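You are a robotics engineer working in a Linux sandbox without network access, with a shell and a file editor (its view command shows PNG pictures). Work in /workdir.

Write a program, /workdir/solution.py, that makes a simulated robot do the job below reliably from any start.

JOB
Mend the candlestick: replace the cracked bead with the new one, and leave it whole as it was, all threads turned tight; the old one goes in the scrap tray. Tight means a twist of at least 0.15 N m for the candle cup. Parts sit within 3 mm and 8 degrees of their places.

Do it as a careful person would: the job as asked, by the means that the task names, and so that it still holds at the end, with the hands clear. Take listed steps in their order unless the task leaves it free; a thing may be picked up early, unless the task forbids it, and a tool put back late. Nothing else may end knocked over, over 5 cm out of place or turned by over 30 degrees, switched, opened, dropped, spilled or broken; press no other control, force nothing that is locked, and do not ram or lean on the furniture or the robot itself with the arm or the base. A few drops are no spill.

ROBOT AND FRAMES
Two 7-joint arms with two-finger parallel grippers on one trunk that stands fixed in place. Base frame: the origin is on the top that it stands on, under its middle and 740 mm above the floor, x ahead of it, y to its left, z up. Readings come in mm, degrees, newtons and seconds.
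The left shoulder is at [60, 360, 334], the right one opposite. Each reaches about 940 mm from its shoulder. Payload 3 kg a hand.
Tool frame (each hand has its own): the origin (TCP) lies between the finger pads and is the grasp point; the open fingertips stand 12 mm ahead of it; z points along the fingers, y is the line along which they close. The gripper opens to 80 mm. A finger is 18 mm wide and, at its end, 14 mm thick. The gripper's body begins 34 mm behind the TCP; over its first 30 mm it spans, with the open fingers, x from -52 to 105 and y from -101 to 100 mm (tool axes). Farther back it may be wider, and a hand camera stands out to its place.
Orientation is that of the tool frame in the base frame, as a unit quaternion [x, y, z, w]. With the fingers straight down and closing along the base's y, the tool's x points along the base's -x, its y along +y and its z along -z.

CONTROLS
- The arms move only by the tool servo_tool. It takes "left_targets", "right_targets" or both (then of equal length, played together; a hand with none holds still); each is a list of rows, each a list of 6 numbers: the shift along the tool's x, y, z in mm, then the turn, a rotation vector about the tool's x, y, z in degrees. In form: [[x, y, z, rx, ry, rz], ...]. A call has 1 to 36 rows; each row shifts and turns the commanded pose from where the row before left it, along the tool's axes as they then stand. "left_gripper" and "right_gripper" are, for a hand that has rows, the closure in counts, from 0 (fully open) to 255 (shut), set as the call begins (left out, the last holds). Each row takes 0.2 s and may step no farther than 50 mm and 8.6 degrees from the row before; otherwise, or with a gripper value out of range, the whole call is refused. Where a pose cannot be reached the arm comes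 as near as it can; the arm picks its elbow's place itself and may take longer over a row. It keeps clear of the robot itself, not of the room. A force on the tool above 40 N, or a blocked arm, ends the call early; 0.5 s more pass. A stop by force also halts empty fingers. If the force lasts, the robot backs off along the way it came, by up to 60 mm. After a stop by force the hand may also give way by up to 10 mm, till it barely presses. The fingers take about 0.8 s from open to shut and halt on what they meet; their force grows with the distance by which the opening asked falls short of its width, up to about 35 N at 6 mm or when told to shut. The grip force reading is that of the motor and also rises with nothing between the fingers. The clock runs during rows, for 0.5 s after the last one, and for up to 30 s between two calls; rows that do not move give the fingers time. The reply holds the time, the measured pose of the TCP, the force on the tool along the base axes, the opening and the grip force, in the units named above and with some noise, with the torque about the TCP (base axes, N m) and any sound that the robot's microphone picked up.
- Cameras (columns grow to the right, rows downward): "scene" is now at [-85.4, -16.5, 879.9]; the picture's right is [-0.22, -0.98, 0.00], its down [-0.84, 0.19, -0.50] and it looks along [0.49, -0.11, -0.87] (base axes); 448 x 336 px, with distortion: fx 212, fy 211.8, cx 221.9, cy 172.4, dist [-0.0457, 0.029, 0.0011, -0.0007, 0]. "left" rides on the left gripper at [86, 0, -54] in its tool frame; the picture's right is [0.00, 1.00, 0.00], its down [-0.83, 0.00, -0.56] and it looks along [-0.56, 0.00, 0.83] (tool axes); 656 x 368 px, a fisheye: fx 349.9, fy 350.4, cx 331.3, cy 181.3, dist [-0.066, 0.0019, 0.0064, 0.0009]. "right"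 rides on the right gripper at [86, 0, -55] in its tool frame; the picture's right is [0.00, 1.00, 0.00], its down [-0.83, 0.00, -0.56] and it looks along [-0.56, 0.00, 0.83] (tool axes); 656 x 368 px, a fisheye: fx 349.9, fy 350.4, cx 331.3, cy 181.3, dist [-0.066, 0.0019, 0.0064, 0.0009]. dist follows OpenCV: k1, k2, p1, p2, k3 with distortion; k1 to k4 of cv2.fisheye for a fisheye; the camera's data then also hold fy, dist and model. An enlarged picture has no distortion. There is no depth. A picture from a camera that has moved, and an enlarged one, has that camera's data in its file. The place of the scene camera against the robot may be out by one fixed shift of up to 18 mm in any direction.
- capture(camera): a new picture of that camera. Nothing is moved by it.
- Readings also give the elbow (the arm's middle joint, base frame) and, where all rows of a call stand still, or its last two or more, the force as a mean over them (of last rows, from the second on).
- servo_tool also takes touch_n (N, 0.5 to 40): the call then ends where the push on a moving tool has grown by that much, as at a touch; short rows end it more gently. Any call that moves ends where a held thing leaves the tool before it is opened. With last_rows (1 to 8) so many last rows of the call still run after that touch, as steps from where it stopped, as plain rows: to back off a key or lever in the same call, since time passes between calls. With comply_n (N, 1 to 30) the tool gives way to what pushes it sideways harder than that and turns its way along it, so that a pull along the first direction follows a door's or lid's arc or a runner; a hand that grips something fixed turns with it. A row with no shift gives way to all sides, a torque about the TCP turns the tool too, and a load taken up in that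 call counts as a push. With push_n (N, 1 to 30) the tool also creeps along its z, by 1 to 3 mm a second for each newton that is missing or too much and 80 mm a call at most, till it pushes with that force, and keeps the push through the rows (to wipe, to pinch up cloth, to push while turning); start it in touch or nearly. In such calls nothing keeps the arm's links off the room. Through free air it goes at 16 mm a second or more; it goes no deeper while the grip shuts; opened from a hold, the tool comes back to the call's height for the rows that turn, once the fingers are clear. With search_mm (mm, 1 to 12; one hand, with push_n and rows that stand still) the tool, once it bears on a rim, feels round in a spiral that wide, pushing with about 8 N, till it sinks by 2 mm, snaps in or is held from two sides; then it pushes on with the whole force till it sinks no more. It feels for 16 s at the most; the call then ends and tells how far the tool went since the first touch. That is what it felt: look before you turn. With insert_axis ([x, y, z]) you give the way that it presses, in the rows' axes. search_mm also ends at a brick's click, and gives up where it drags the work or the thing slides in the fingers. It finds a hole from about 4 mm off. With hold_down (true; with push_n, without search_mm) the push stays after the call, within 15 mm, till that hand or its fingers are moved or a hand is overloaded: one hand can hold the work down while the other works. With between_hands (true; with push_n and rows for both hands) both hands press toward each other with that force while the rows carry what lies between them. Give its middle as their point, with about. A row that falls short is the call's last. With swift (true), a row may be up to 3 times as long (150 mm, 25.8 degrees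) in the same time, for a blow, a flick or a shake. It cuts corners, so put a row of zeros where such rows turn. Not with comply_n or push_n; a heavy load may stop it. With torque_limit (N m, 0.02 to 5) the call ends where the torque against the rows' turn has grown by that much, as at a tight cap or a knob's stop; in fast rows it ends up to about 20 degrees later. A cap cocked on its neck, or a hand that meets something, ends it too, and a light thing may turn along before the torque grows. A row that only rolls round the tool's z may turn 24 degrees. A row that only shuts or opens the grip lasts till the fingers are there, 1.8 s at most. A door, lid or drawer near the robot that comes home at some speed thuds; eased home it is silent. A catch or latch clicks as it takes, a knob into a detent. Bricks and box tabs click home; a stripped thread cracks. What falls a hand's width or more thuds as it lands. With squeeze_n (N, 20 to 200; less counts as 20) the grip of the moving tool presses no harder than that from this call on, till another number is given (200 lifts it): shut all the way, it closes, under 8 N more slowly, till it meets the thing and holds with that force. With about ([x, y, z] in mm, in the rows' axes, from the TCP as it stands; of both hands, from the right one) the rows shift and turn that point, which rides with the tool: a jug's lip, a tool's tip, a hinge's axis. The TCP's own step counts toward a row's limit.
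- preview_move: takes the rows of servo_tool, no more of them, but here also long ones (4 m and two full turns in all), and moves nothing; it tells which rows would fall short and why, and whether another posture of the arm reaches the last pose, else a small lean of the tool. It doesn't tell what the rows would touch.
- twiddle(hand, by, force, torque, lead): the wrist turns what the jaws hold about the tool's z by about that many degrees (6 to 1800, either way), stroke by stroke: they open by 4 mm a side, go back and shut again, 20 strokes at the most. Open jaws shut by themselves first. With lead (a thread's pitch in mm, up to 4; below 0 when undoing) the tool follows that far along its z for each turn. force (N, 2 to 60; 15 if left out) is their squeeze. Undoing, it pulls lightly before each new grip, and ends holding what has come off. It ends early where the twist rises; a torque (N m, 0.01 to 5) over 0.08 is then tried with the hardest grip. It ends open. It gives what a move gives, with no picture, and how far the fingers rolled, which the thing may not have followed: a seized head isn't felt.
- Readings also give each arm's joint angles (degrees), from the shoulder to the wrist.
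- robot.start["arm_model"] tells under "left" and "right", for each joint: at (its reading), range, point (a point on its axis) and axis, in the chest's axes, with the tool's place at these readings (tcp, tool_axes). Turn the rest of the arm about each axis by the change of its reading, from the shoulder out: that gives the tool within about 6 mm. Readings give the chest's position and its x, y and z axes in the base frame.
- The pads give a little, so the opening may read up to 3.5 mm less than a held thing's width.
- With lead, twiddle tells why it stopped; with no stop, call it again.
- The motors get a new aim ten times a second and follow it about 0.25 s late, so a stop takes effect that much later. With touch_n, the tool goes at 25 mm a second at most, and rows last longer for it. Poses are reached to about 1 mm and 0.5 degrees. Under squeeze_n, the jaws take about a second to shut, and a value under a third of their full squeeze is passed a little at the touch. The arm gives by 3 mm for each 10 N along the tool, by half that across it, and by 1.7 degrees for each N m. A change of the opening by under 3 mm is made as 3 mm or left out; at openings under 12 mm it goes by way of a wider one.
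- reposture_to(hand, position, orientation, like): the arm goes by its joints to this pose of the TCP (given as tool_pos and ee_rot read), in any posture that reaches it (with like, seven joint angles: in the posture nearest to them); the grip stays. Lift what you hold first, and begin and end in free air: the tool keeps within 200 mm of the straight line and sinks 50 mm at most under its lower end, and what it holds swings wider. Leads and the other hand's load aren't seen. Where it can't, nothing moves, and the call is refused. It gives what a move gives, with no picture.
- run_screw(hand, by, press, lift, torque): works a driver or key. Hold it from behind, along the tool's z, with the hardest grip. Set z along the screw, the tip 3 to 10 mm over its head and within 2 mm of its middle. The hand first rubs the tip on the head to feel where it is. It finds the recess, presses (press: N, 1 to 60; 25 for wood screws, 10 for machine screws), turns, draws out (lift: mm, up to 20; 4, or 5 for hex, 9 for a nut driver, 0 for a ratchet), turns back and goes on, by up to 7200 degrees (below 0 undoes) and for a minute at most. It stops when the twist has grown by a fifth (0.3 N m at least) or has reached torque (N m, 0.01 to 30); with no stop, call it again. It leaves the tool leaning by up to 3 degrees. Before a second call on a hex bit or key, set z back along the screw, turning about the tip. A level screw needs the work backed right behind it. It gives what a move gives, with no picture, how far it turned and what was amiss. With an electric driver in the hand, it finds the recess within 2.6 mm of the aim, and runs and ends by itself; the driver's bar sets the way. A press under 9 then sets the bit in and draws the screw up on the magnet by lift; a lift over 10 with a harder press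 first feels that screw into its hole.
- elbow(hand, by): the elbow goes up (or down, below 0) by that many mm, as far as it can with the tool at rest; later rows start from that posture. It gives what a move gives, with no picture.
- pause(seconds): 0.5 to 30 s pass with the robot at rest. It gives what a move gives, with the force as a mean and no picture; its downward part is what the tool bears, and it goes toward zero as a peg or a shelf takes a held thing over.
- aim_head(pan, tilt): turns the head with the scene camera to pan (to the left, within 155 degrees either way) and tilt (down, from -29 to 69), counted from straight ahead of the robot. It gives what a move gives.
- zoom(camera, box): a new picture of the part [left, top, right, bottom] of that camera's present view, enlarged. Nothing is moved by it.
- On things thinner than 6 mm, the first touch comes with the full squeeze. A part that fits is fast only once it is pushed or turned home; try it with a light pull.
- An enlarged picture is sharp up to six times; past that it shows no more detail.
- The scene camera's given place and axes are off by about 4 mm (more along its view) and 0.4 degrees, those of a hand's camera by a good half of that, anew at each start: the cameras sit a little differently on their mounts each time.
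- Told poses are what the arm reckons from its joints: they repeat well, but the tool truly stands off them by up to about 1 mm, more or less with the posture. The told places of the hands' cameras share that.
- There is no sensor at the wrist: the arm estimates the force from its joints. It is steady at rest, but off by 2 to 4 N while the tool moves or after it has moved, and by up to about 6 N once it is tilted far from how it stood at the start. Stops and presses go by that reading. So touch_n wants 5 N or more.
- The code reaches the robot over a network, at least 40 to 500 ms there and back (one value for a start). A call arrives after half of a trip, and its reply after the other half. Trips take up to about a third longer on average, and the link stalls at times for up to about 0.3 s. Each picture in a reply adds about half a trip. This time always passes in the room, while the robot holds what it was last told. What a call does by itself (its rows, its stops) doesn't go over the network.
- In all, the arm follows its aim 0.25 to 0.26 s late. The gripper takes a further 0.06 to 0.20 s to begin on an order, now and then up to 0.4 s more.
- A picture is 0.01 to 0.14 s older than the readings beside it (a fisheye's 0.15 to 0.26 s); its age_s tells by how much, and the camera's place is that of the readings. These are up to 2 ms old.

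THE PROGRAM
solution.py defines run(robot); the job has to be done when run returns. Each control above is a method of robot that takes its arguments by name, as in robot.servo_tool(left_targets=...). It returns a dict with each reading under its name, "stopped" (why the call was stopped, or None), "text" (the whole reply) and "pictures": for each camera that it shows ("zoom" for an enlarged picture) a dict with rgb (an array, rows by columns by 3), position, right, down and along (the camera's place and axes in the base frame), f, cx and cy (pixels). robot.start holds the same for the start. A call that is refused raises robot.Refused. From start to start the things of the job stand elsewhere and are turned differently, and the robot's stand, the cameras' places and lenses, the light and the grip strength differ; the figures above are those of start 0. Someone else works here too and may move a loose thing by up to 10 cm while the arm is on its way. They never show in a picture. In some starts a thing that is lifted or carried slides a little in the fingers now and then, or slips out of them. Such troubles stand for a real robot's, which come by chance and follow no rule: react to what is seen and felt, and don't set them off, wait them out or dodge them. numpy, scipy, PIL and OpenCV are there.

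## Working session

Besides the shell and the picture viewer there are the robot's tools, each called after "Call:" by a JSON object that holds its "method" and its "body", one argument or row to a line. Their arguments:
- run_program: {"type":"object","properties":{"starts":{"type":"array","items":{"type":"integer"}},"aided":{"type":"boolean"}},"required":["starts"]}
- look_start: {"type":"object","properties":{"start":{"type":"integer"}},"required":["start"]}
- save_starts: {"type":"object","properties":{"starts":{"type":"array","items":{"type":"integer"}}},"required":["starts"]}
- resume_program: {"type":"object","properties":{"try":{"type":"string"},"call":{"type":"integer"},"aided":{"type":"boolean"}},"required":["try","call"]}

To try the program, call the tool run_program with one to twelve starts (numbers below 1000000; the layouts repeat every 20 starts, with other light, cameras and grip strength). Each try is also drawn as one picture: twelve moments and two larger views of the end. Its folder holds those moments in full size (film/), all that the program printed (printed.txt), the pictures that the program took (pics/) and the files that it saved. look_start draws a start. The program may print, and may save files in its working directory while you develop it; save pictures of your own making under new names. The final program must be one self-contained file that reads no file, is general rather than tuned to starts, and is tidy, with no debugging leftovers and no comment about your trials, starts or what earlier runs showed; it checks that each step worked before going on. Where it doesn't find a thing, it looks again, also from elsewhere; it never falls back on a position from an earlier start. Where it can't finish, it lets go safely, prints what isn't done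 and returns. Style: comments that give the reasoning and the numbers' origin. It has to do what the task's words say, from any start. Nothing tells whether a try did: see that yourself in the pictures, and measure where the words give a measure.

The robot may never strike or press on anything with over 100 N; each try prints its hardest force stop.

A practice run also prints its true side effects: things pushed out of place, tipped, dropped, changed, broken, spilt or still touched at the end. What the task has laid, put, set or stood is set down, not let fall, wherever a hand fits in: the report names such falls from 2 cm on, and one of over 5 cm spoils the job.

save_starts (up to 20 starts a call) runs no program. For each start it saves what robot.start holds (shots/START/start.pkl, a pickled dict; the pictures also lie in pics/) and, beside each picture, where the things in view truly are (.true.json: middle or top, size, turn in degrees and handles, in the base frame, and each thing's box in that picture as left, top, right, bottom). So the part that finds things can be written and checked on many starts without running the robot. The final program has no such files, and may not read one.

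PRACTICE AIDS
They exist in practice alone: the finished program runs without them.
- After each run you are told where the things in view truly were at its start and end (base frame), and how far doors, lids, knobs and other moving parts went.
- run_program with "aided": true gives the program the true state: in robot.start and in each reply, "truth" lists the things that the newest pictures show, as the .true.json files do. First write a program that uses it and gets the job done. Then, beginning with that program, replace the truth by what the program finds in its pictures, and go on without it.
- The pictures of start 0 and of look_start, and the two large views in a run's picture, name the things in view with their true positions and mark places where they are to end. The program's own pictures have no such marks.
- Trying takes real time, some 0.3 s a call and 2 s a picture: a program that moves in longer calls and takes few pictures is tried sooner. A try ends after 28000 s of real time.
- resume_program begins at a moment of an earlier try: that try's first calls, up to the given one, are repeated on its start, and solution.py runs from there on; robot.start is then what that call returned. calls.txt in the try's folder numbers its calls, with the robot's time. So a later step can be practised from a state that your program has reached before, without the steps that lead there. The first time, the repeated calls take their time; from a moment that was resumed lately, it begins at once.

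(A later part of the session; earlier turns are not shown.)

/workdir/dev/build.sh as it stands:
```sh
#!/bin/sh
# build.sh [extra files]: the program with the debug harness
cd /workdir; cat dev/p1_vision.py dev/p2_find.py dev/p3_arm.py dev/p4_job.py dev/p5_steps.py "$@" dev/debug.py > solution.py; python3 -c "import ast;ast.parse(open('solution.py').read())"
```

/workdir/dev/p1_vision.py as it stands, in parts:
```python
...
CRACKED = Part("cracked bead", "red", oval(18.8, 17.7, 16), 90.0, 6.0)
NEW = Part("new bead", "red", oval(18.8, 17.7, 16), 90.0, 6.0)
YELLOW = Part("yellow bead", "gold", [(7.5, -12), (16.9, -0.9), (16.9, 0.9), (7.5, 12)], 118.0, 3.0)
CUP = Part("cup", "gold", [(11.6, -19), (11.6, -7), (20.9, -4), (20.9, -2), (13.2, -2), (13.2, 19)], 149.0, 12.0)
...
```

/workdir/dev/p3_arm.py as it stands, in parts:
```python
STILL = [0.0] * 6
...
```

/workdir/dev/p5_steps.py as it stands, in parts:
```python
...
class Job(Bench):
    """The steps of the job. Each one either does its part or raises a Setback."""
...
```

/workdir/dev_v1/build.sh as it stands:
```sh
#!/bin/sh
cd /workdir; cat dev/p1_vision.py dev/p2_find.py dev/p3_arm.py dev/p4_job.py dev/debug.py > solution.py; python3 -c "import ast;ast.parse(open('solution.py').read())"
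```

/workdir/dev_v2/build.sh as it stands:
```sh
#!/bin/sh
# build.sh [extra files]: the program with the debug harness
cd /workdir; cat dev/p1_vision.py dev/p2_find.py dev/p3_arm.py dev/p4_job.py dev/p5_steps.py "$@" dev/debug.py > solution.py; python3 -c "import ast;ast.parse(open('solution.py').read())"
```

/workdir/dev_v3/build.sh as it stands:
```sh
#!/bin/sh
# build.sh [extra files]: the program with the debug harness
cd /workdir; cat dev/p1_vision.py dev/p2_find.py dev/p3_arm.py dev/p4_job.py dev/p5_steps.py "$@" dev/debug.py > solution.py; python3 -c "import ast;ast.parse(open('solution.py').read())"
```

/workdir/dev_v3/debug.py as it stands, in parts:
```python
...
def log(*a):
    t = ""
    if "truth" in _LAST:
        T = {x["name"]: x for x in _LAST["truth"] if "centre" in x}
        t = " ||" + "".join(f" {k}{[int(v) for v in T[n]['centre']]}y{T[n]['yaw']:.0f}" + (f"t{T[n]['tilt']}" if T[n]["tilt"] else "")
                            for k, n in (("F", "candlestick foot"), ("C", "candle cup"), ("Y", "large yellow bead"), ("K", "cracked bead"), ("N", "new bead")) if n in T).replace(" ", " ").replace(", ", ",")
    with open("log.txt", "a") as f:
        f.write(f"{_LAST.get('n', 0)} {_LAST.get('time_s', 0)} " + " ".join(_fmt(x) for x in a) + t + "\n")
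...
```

```bash
cd /workdir; cat > dev/stage.py <<'EOF'


# ---- test build only: lets parts go on purpose, to try the recoveries ----
_init = Job.__init__
def _staged_init(self, robot):
    _init(self, robot)
    rng = np.random.default_rng(int(robot.start["pictures"]["scene"]["rgb"].sum()))
    # (part, which time it is in the hand, path length after which it is let go)
    todo = [[p, int(rng.integers(1, n + 1)), float(rng.uniform(15, 150))] for p, n in ((CUP, 2), (YELLOW, 2), (CRACKED, 1), (NEW, 1)) if rng.random() < 0.7]
    log("STAGE", [(p.name, k, d) for p, k, d in todo])
    state = {"count": {}, "path": 0.0}
    hold, play = self.hold, self.arm.play
    def staged_hold(part, *a):
        hold(part, *a)
        state["count"][part] = state["count"].get(part, 0) + 1
        state["path"] = 0.0
    def staged_play(rows, opening=None, **options):
        due = [t for t in todo if self.held and t[0] is self.held.part and t[1] == state["count"][t[0]]]
        if due and not options:
            rows = np.asarray(rows, float)
            path = state["path"] + np.cumsum(np.linalg.norm(rows[:, :3], axis=1))
            state["path"] = path[-1]
            if path[-1] > due[0][2]:
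                k = int(np.argmax(path > due[0][2])) + 1
                todo.remove(due[0])
                play(rows[:k])
                play([STILL], opening=50)
                log("STAGED DROP", self.held.part.name, self.arm.position)
                self.arm.reading["stopped"] = "the held thing left the tool"
                return self.arm.reading["stopped"]
        return play(rows, opening, **options)
    self.hold, self.arm.play = staged_hold, staged_play
Job.__init__ = _staged_init
EOF
sh dev/build.sh dev/stage.py
```

```text
(no output)
```

Call:
{"method": "run_program", "body": {
  "starts": [40,41,42,43,45,47,48,50,52,55,56,57],
  "aided": true
}}

```text
start 40: the program ran to its end; ended at 239 s after 210 calls; force stops 0; side effects: none; picture: runs/018_start40/film.png
truly, at the start (base frame, mm): candlestick foot middle [407.0, -84.0, 70.0], turned 126.0 degrees; large teal bead middle [407.0, -84.0, 41.0], turned 126.0 degrees; large cream bead middle [407.0, -84.0, 66.0], turned 126.0 degrees; new bead middle [300.0, -305.0, 20.0], turned 119.0 degrees; large yellow bead middle [407.0, -84.0, 118.0], turned 126.0 degrees; candle cup middle [407.0, -84.0, 149.0], turned 126.0 degrees; cracked bead middle [407.0, -84.0, 90.0], turned 126.0 degrees; scrap top [413.0, 116.0, 4.0], turned 129.0 degrees; spares tray middle [300.0, -305.0, 11.0], turned 119.0 degrees; scrap tray middle [413.0, 116.0, 11.0], turned 129.0 degrees
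truly, at the end (base frame, mm): candlestick foot middle [408.0, -87.0, 70.0], turned 129.0 degrees; large teal bead middle [408.0, -87.0, 41.0], turned 129.0 degrees; large cream bead middle [408.0, -87.0, 66.0], turned 129.0 degrees; new bead middle [300.0, -305.0, 20.0], turned 119.0 degrees; large yellow bead middle [229.0, -1.0, 12.0], turned 137.0 degrees; candle cup middle [200.0, -90.0, 19.0], turned 11.0 degrees; cracked bead middle [420.0, 125.0, 20.0], turned 147.0 degrees; scrap top [413.0, 116.0, 4.0], turned 129.0 degrees; scrap tray middle [413.0, 116.0, 11.0], turned 129.0 degrees; spares tray middle [300.0, -305.0, 11.0], turned 119.0 degrees
Stopped, since the cracked bead was not found. Not done: the new bead is not on the rod; the yellow bead is not on the rod; the cup is not on the rod; the cracked bead is not in the scrap tray; the cup is not tight.
cpu 4.1

start 41: the program ran to its end; ended at 648 s after 442 calls; force stops 0; side effects: none; picture: runs/018_start41/film.png
truly, at the start (base frame, mm): candlestick foot middle [257.0, -63.0, 70.0], turned 81.0 degrees; large teal bead middle [257.0, -63.0, 41.0], turned 81.0 degrees; large cream bead middle [257.0, -63.0, 66.0], turned 81.0 degrees; new bead middle [301.0, -309.0, 20.0], turned 109.0 degrees; large yellow bead middle [257.0, -63.0, 118.0], turned 81.0 degrees; candle cup middle [257.0, -63.0, 149.0], turned 81.0 degrees; cracked bead middle [257.0, -63.0, 90.0], turned 81.0 degrees; scrap top [290.0, 125.0, 4.0], turned 65.0 degrees; spares tray middle [301.0, -309.0, 11.0], turned 109.0 degrees
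truly, at the end (base frame, mm): candlestick foot middle [258.0, -66.0, 70.0], turned 77.0 degrees; large teal bead middle [258.0, -66.0, 41.0], turned 77.0 degrees; large cream bead middle [258.0, -66.0, 66.0], turned 76.0 degrees; new bead middle [259.0, -66.0, 90.0], turned 121.0 degrees; large yellow bead middle [258.0, -66.0, 118.0], turned 55.0 degrees; candle cup middle [258.0, -66.0, 149.0], turned 142.0 degrees; cracked bead middle [307.0, 138.0, 20.0], turned -126.0 degrees; scrap top [297.0, 141.0, 4.0], turned 70.0 degrees; scrap tray middle [297.0, 141.0, 11.0], turned 70.0 degrees; spares tray middle [301.0, -309.0, 11.0], turned 109.0 degrees
Setback: the cracked bead slipped from the fingers
Setback: the new bead slipped from the fingers
The candlestick is mended.
cpu 8.7

start 42: the program ran to its end; ended at 577 s after 442 calls; force stops 0; side effects: none; picture: runs/018_start42/film.png
truly, at the start (base frame, mm): candlestick foot middle [222.0, -39.0, 70.0], turned 61.0 degrees; large teal bead middle [222.0, -39.0, 41.0], turned 61.0 degrees; new bead middle [341.0, -234.0, 20.0], turned 58.0 degrees; candle cup middle [222.0, -39.0, 149.0], turned 61.0 degrees; cracked bead middle [222.0, -39.0, 90.0], turned 61.0 degrees; scrap top [239.0, 191.0, 4.0], turned 66.0 degrees; spares tray middle [341.0, -234.0, 11.0], turned 58.0 degrees
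truly, at the end (base frame, mm): candlestick foot middle [226.0, -46.0, 70.0], turned 50.0 degrees; large teal bead middle [226.0, -46.0, 41.0], turned 49.0 degrees; large cream bead middle [226.0, -46.0, 66.0], turned 49.0 degrees; new bead middle [226.0, -46.0, 90.0], turned 41.0 degrees; large yellow bead middle [226.0, -46.0, 118.0], turned -29.0 degrees; candle cup middle [226.0, -46.0, 149.0], turned 116.0 degrees; cracked bead middle [240.0, 187.0, 20.0], turned 56.0 degrees; scrap top [239.0, 191.0, 4.0], turned 66.0 degrees; spares tray middle [341.0, -234.0, 11.0], turned 58.0 degrees; scrap tray middle [239.0, 191.0, 11.0], turned 66.0 degrees
Setback: the new bead slipped from the fingers
Setback: the cup slipped from the fingers
The candlestick is mended.
cpu 9.8

start 43: the program ran to its end; ended at 572 s after 430 calls; force stops 0; side effects: none; picture: runs/018_start43/film.png
truly, at the start (base frame, mm): candlestick foot middle [231.0, -49.0, 70.0], turned 119.0 degrees; large teal bead middle [231.0, -49.0, 41.0], turned 119.0 degrees; large cream bead middle [231.0, -49.0, 66.0], turned 119.0 degrees; new bead middle [323.0, -297.0, 20.0], turned 97.0 degrees; large yellow bead middle [231.0, -49.0, 118.0], turned 119.0 degrees; candle cup middle [231.0, -49.0, 149.0], turned 119.0 degrees; cracked bead middle [231.0, -49.0, 90.0], turned 119.0 degrees; scrap top [289.0, 270.0, 4.0], turned 124.0 degrees; scrap tray middle [289.0, 270.0, 11.0], turned 124.0 degrees; spares tray middle [323.0, -297.0, 11.0], turned 97.0 degrees
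truly, at the end (base frame, mm): candlestick foot middle [234.0, -41.0, 70.0], turned 106.0 degrees; large teal bead middle [234.0, -41.0, 41.0], turned 105.0 degrees; large cream bead middle [234.0, -41.0, 66.0], turned 105.0 degrees; new bead middle [234.0, -41.0, 90.0], turned 82.0 degrees; large yellow bead middle [234.0, -41.0, 118.0], turned 62.0 degrees; candle cup middle [234.0, -41.0, 149.0], turned -70.0 degrees; cracked bead middle [290.0, 268.0, 20.0], turned -180.0 degrees; scrap top [289.0, 270.0, 4.0], turned 124.0 degrees; scrap tray middle [289.0, 270.0, 11.0], turned 124.0 degrees; spares tray middle [323.0, -297.0, 11.0], turned 97.0 degrees
Setback: the yellow bead slipped from the fingers
Setback: the cracked bead slipped from the fingers
Setback: the cup slipped from the fingers
The candlestick is mended.
cpu 8.3

start 45: the program ran to its end; ended at 552 s after 456 calls; force stops 0; side effects: none; picture: runs/018_start45/film.png
truly, at the start (base frame, mm): candlestick foot middle [224.0, -85.0, 70.0], turned 90.0 degrees; large teal bead middle [224.0, -85.0, 41.0], turned 90.0 degrees; large cream bead middle [224.0, -85.0, 66.0], turned 90.0 degrees; new bead middle [322.0, -327.0, 20.0], turned 82.0 degrees; large yellow bead middle [224.0, -85.0, 118.0], turned 90.0 degrees; candle cup middle [224.0, -85.0, 149.0], turned 90.0 degrees; cracked bead middle [224.0, -85.0, 90.0], turned 90.0 degrees; scrap top [361.0, 142.0, 4.0], turned 102.0 degrees; spares tray middle [322.0, -327.0, 11.0], turned 82.0 degrees; scrap tray middle [361.0, 142.0, 11.0], turned 102.0 degrees
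truly, at the end (base frame, mm): candlestick foot middle [223.0, -84.0, 70.0], turned 88.0 degrees; large teal bead middle [223.0, -84.0, 41.0], turned 87.0 degrees; large cream bead middle [223.0, -84.0, 66.0], turned 87.0 degrees; new bead middle [223.0, -84.0, 90.0], turned 74.0 degrees; large yellow bead middle [224.0, -84.0, 118.0], turned 85.0 degrees; candle cup middle [223.0, -84.0, 149.0], turned 140.0 degrees; cracked bead middle [356.0, 130.0, 20.0], turned 122.0 degrees; scrap top [361.0, 142.0, 4.0], turned 102.0 degrees; scrap tray middle [361.0, 142.0, 11.0], turned 102.0 degrees
Setback: the cup slipped from the fingers
Setback: the yellow bead slipped from the fingers
Setback: the cracked bead slipped from the fingers
Setback: the new bead slipped from the fingers
The candlestick is mended.
cpu 9.3

start 47: the program ran to its end; ended at 243 s after 179 calls; force stops 0; side effects: cs yellow on the floor; picture: runs/018_start47/film.png
truly, at the start (base frame, mm): candlestick foot middle [285.0, -95.0, 70.0], turned 131.0 degrees; large teal bead middle [285.0, -95.0, 41.0], turned 131.0 degrees; large cream bead middle [285.0, -95.0, 66.0], turned 131.0 degrees; new bead middle [374.0, -309.0, 20.0], turned 100.0 degrees; large yellow bead middle [285.0, -95.0, 118.0], turned 131.0 degrees; candle cup middle [285.0, -95.0, 149.0], turned 131.0 degrees; cracked bead middle [285.0, -95.0, 90.0], turned 131.0 degrees; scrap top [278.0, 153.0, 4.0], turned 79.0 degrees; spares tray middle [374.0, -309.0, 11.0], turned 100.0 degrees; scrap tray middle [278.0, 153.0, 11.0], turned 79.0 degrees
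truly, at the end (base frame, mm): candlestick foot middle [288.0, -96.0, 70.0], turned 132.0 degrees; large teal bead middle [288.0, -96.0, 41.0], turned 132.0 degrees; large cream bead middle [288.0, -96.0, 66.0], turned 132.0 degrees; new bead middle [374.0, -309.0, 20.0], turned 100.0 degrees; large yellow bead middle [1309.0, -958.0, -724.0], turned 151.0 degrees; candle cup middle [360.0, 19.0, 19.0], turned 56.0 degrees; cracked bead middle [288.0, -96.0, 90.0], turned 132.0 degrees; scrap top [278.0, 153.0, 4.0], turned 79.0 degrees; scrap tray middle [278.0, 153.0, 11.0], turned 79.0 degrees; spares tray middle [374.0, -309.0, 11.0], turned 100.0 degrees
Setback: the yellow bead slipped from the fingers
Stopped, since the yellow bead was not found. Not done: the new bead is not on the rod; the yellow bead is not on the rod; the cup is not on the rod; the cracked bead is not in the scrap tray; the cup is not tight.
cpu 6.9

start 48: the program ran to its end; ended at 572 s after 494 calls; force stops 0; side effects: none; picture: runs/018_start48/film.png
truly, at the start (base frame, mm): candlestick foot middle [243.0, -130.0, 70.0], turned 102.0 degrees; large teal bead middle [243.0, -130.0, 41.0], turned 102.0 degrees; large cream bead middle [243.0, -130.0, 66.0], turned 102.0 degrees; new bead middle [352.0, -317.0, 20.0], turned 105.0 degrees; large yellow bead middle [243.0, -130.0, 118.0], turned 102.0 degrees; candle cup middle [243.0, -130.0, 149.0], turned 102.0 degrees; cracked bead middle [243.0, -130.0, 90.0], turned 102.0 degrees; scrap top [348.0, 145.0, 4.0], turned 58.0 degrees; spares tray middle [352.0, -317.0, 11.0], turned 105.0 degrees; scrap tray middle [348.0, 145.0, 11.0], turned 58.0 degrees
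truly, at the end (base frame, mm): candlestick foot middle [250.0, -122.0, 70.0], turned 87.0 degrees; large teal bead middle [250.0, -122.0, 41.0], turned 87.0 degrees; large cream bead middle [250.0, -122.0, 66.0], turned 86.0 degrees; new bead middle [251.0, -121.0, 90.0], turned 87.0 degrees; large yellow bead middle [250.0, -121.0, 118.0], turned 74.0 degrees; candle cup middle [250.0, -122.0, 149.0], turned 7.0 degrees; cracked bead middle [349.0, 144.0, 20.0], turned 74.0 degrees; scrap top [348.0, 145.0, 4.0], turned 58.0 degrees; scrap tray middle [348.0, 145.0, 11.0], turned 58.0 degrees; spares tray middle [352.0, -317.0, 11.0], turned 105.0 degrees
Setback: the new bead slipped from the fingers
Setback: the yellow bead is not where it lay
Setback: the yellow bead slipped from the fingers
Setback: the cup slipped from the fingers
The candlestick is mended.
cpu 10.7

start 50: the program ran to its end; ended at 504 s after 402 calls; force stops 0; side effects: none; picture: runs/018_start50/film.png
truly, at the start (base frame, mm): candlestick foot middle [193.0, -4.0, 70.0], turned 77.0 degrees; large teal bead middle [193.0, -4.0, 41.0], turned 77.0 degrees; new bead middle [309.0, -300.0, 20.0], turned 98.0 degrees; candle cup middle [193.0, -4.0, 149.0], turned 77.0 degrees; cracked bead middle [193.0, -4.0, 90.0], turned 77.0 degrees; scrap top [333.0, 180.0, 4.0], turned 65.0 degrees; scrap tray middle [333.0, 180.0, 11.0], turned 65.0 degrees; spares tray middle [309.0, -300.0, 11.0], turned 98.0 degrees
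truly, at the end (base frame, mm): candlestick foot middle [193.0, -4.0, 70.0], turned 77.0 degrees; large teal bead middle [193.0, -4.0, 41.0], turned 77.0 degrees; large cream bead middle [193.0, -4.0, 66.0], turned 77.0 degrees; new bead middle [309.0, -300.0, 20.0], turned 98.0 degrees; large yellow bead middle [193.0, -4.0, 118.0], turned 77.0 degrees; candle cup middle [193.0, -4.0, 149.0], turned 77.0 degrees; cracked bead middle [193.0, -4.0, 90.0], turned 77.0 degrees; scrap top [333.0, 180.0, 4.0], turned 65.0 degrees; scrap tray middle [333.0, 180.0, 11.0], turned 65.0 degrees; spares tray middle [309.0, -300.0, 11.0], turned 98.0 degrees
Setback: the views of the candlestick do not agree
Setback: the views of the candlestick do not agree
Setback: the views of the candlestick do not agree
Setback: the views of the candlestick do not agree
Setback: the views of the candlestick do not agree
Setback: the views of the candlestick do not agree
Setback: the views of the candlestick do not agree
Setback: the views of the candlestick do not agree
Setback: the views of the candlestick do not agree
Setback: the views of the candlestick do not agree
Setback: the views of the candlestick do not agree
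Setback: the views of the candlestick do not agree
Setback: the views of the candlestick do not agree
Setback: the views of the candlestick do not agree
Setback: the views of the candlestick do not agree
Setback: the views of the candlestick do not agree
Setback: the views of the candlestick do not agree
Setback: the views of the candlestick do not agree
Setback: the views of the candlestick do not agree
Setback: the views of the candlestick do not agree
Setback: the views of the candlestick do not agree
Stopped, since too much has gone wrong. Not done: the new bead is not on the rod; the cracked bead is not in the scrap tray; the cup is not tight.
cpu 9.6

start 52: the program ran to its end; ended at 204 s after 144 calls; force stops 0; side effects: cs cup on the floor; picture: runs/018_start52/film.png
truly, at the start (base frame, mm): candlestick foot middle [225.0, -190.0, 70.0], turned 54.0 degrees; large teal bead middle [225.0, -190.0, 41.0], turned 54.0 degrees; large cream bead middle [225.0, -190.0, 66.0], turned 54.0 degrees; new bead middle [288.0, -355.0, 20.0], turned 114.0 degrees; large yellow bead middle [225.0, -190.0, 118.0], turned 54.0 degrees; candle cup middle [225.0, -190.0, 149.0], turned 54.0 degrees; cracked bead middle [225.0, -190.0, 90.0], turned 54.0 degrees; scrap top [306.0, 132.0, 4.0], turned 96.0 degrees; spares tray middle [288.0, -355.0, 11.0], turned 114.0 degrees
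truly, at the end (base frame, mm): candlestick foot middle [222.0, -190.0, 70.0], turned 55.0 degrees; large teal bead middle [222.0, -190.0, 41.0], turned 55.0 degrees; large cream bead middle [222.0, -190.0, 66.0], turned 55.0 degrees; new bead middle [288.0, -355.0, 20.0], turned 114.0 degrees; large yellow bead middle [222.0, -190.0, 118.0], turned 55.0 degrees; candle cup middle [744.0, 133.0, -720.0], turned -41.0 degrees; cracked bead middle [222.0, -190.0, 90.0], turned 55.0 degrees; scrap top [306.0, 132.0, 4.0], turned 96.0 degrees; scrap tray middle [306.0, 132.0, 11.0], turned 96.0 degrees
Setback: the cup slipped from the fingers
Stopped, since the cup was not found. Not done: the new bead is not on the rod; the cup is not on the rod; the cracked bead is not in the scrap tray; the cup is not tight.
cpu 2.5

start 55: the program ran to its end; ended at 245 s after 205 calls; force stops 0; side effects: cs cracked on the floor; cs cracked was dropped, not set down; picture: runs/018_start55/film.png
truly, at the start (base frame, mm): candlestick foot middle [316.0, -81.0, 70.0], turned 149.0 degrees; large teal bead middle [316.0, -81.0, 41.0], turned 149.0 degrees; large cream bead middle [316.0, -81.0, 66.0], turned 149.0 degrees; new bead middle [333.0, -360.0, 20.0], turned 112.0 degrees; large yellow bead middle [316.0, -81.0, 118.0], turned 149.0 degrees; candle cup middle [316.0, -81.0, 149.0], turned 149.0 degrees; cracked bead middle [316.0, -81.0, 90.0], turned 149.0 degrees; scrap top [395.0, 120.0, 4.0], turned 108.0 degrees; spares tray middle [333.0, -360.0, 11.0], turned 112.0 degrees; scrap tray middle [395.0, 120.0, 11.0], turned 108.0 degrees
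truly, at the end (base frame, mm): candlestick foot middle [314.0, -82.0, 70.0], turned 149.0 degrees; large teal bead middle [314.0, -82.0, 41.0], turned 149.0 degrees; large cream bead middle [314.0, -82.0, 66.0], turned 149.0 degrees; new bead middle [333.0, -360.0, 20.0], turned 112.0 degrees; large yellow bead middle [179.0, -99.0, 12.0], turned 116.0 degrees; candle cup middle [290.0, 51.0, 19.0], turned 65.0 degrees; cracked bead middle [1370.0, -725.0, -723.0], turned -173.0 degrees; scrap top [395.0, 123.0, 4.0], turned 107.0 degrees; scrap tray middle [395.0, 123.0, 11.0], turned 107.0 degrees
Setback: the cup slipped from the fingers
Setback: the cracked bead slipped from the fingers
Stopped, since the cracked bead was not found. Not done: the new bead is not on the rod; the yellow bead is not on the rod; the cup is not on the rod; the cracked bead is not in the scrap tray; the cup is not tight.
cpu 3.6

start 56: the program ran to its end; ended at 564 s after 416 calls; force stops 0; side effects: none; picture: runs/018_start56/film.png
truly, at the start (base frame, mm): candlestick foot middle [174.0, -131.0, 70.0], turned 139.0 degrees; large teal bead middle [174.0, -131.0, 41.0], turned 139.0 degrees; large cream bead middle [174.0, -131.0, 66.0], turned 139.0 degrees; new bead middle [329.0, -274.0, 20.0], turned 103.0 degrees; candle cup middle [174.0, -131.0, 149.0], turned 139.0 degrees; cracked bead middle [174.0, -131.0, 90.0], turned 139.0 degrees; scrap top [266.0, 207.0, 4.0], turned 120.0 degrees; spares tray middle [329.0, -274.0, 11.0], turned 103.0 degrees
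truly, at the end (base frame, mm): candlestick foot middle [179.0, -136.0, 70.0], turned 137.0 degrees; large teal bead middle [179.0, -137.0, 41.0], turned 137.0 degrees; large cream bead middle [179.0, -137.0, 66.0], turned 137.0 degrees; new bead middle [178.0, -137.0, 90.0], turned 91.0 degrees; large yellow bead middle [179.0, -137.0, 118.0], turned 90.0 degrees; candle cup middle [179.0, -136.0, 149.0], turned 47.0 degrees; cracked bead middle [269.0, 208.0, 20.0], turned 165.0 degrees; scrap top [266.0, 207.0, 4.0], turned 120.0 degrees; scrap tray middle [266.0, 207.0, 11.0], turned 120.0 degrees; spares tray middle [329.0, -274.0, 11.0], turned 103.0 degrees
Setback: the new bead slipped from the fingers
The candlestick is mended.
cpu 7.9

start 57: the program ran to its end; ended at 641 s after 447 calls; force stops 0; side effects: none; picture: runs/018_start57/film.png
truly, at the start (base frame, mm): candlestick foot middle [222.0, -221.0, 70.0], turned 136.0 degrees; large teal bead middle [222.0, -221.0, 41.0], turned 136.0 degrees; large cream bead middle [222.0, -221.0, 66.0], turned 136.0 degrees; new bead middle [391.0, -300.0, 20.0], turned 112.0 degrees; large yellow bead middle [222.0, -221.0, 118.0], turned 136.0 degrees; candle cup middle [222.0, -221.0, 149.0], turned 136.0 degrees; cracked bead middle [222.0, -221.0, 90.0], turned 136.0 degrees; scrap top [326.0, 195.0, 4.0], turned 119.0 degrees; spares tray middle [391.0, -300.0, 11.0], turned 112.0 degrees
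truly, at the end (base frame, mm): candlestick foot middle [217.0, -214.0, 70.0], turned 129.0 degrees; large teal bead middle [217.0, -214.0, 41.0], turned 129.0 degrees; large cream bead middle [217.0, -214.0, 66.0], turned 129.0 degrees; new bead middle [217.0, -214.0, 90.0], turned 48.0 degrees; large yellow bead middle [217.0, -214.0, 118.0], turned 89.0 degrees; candle cup middle [217.0, -214.0, 149.0], turned 123.0 degrees; cracked bead middle [329.0, 199.0, 20.0], turned 25.0 degrees; scrap top [326.0, 195.0, 4.0], turned 119.0 degrees; scrap tray middle [326.0, 195.0, 11.0], turned 119.0 degrees; spares tray middle [391.0, -300.0, 11.0], turned 112.0 degrees
Setback: the cracked bead slipped from the fingers
Setback: the new bead is not where it lay
The candlestick is mended.
cpu 9.1
```

```bash
cd /workdir; ls; ls dev; ls runs | tail -30; wc -l dev/p*.py dev/stage.py dev/debug.py; cat dev/build.sh
```

```text
dev
dev_v1
dev_v2
dev_v3
pics
runs
shots
solution.py
start0
base.py
build.sh
cam.py
debug.py
e1.py
e2.py
e3.py
e4.py
e5.py
e6.py
e7.py
e8.py
ed.py
fk.py
gold_set.pkl
gold_set.py
lib.py
old.py
p1_vision.py
p2_find.py
p3_arm.py
p4_job.py
p5_steps.py
res.pkl
sheet.py
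stage.py
t1.py
t2.py
t3.py
t4.py
t5.py
t6.py
t7.py
t8.py
t9.py
t_a.py
t_b.py
t_c.py
t_d.py
t_e.py
t_wall.py
x1.py
x2.py
016_start4
016_start5
016_start6
016_start7
016_start8
016_start9
017_start16
017_start19
017_start20
017_start21
017_start22
017_start23
017_start24
017_start33
017_start34
017_start35
017_start37
017_start38
018_start40
018_start41
018_start42
018_start43
018_start45
018_start47
018_start48
018_start50
018_start52
018_start55
018_start56
018_start57
  261 dev/p1_vision.py
  147 dev/p2_find.py
  169 dev/p3_arm.py
  276 dev/p4_job.py
  447 dev/p5_steps.py
   33 dev/stage.py
   39 dev/debug.py
 1372 total
#!/bin/sh
# build.sh [extra files]: the program with the debug harness
cd /workdir; cat dev/p1_vision.py dev/p2_find.py dev/p3_arm.py dev/p4_job.py dev/p5_steps.py "$@" dev/debug.py > solution.py; python3 -c "import ast;ast.parse(open('solution.py').read())"
```

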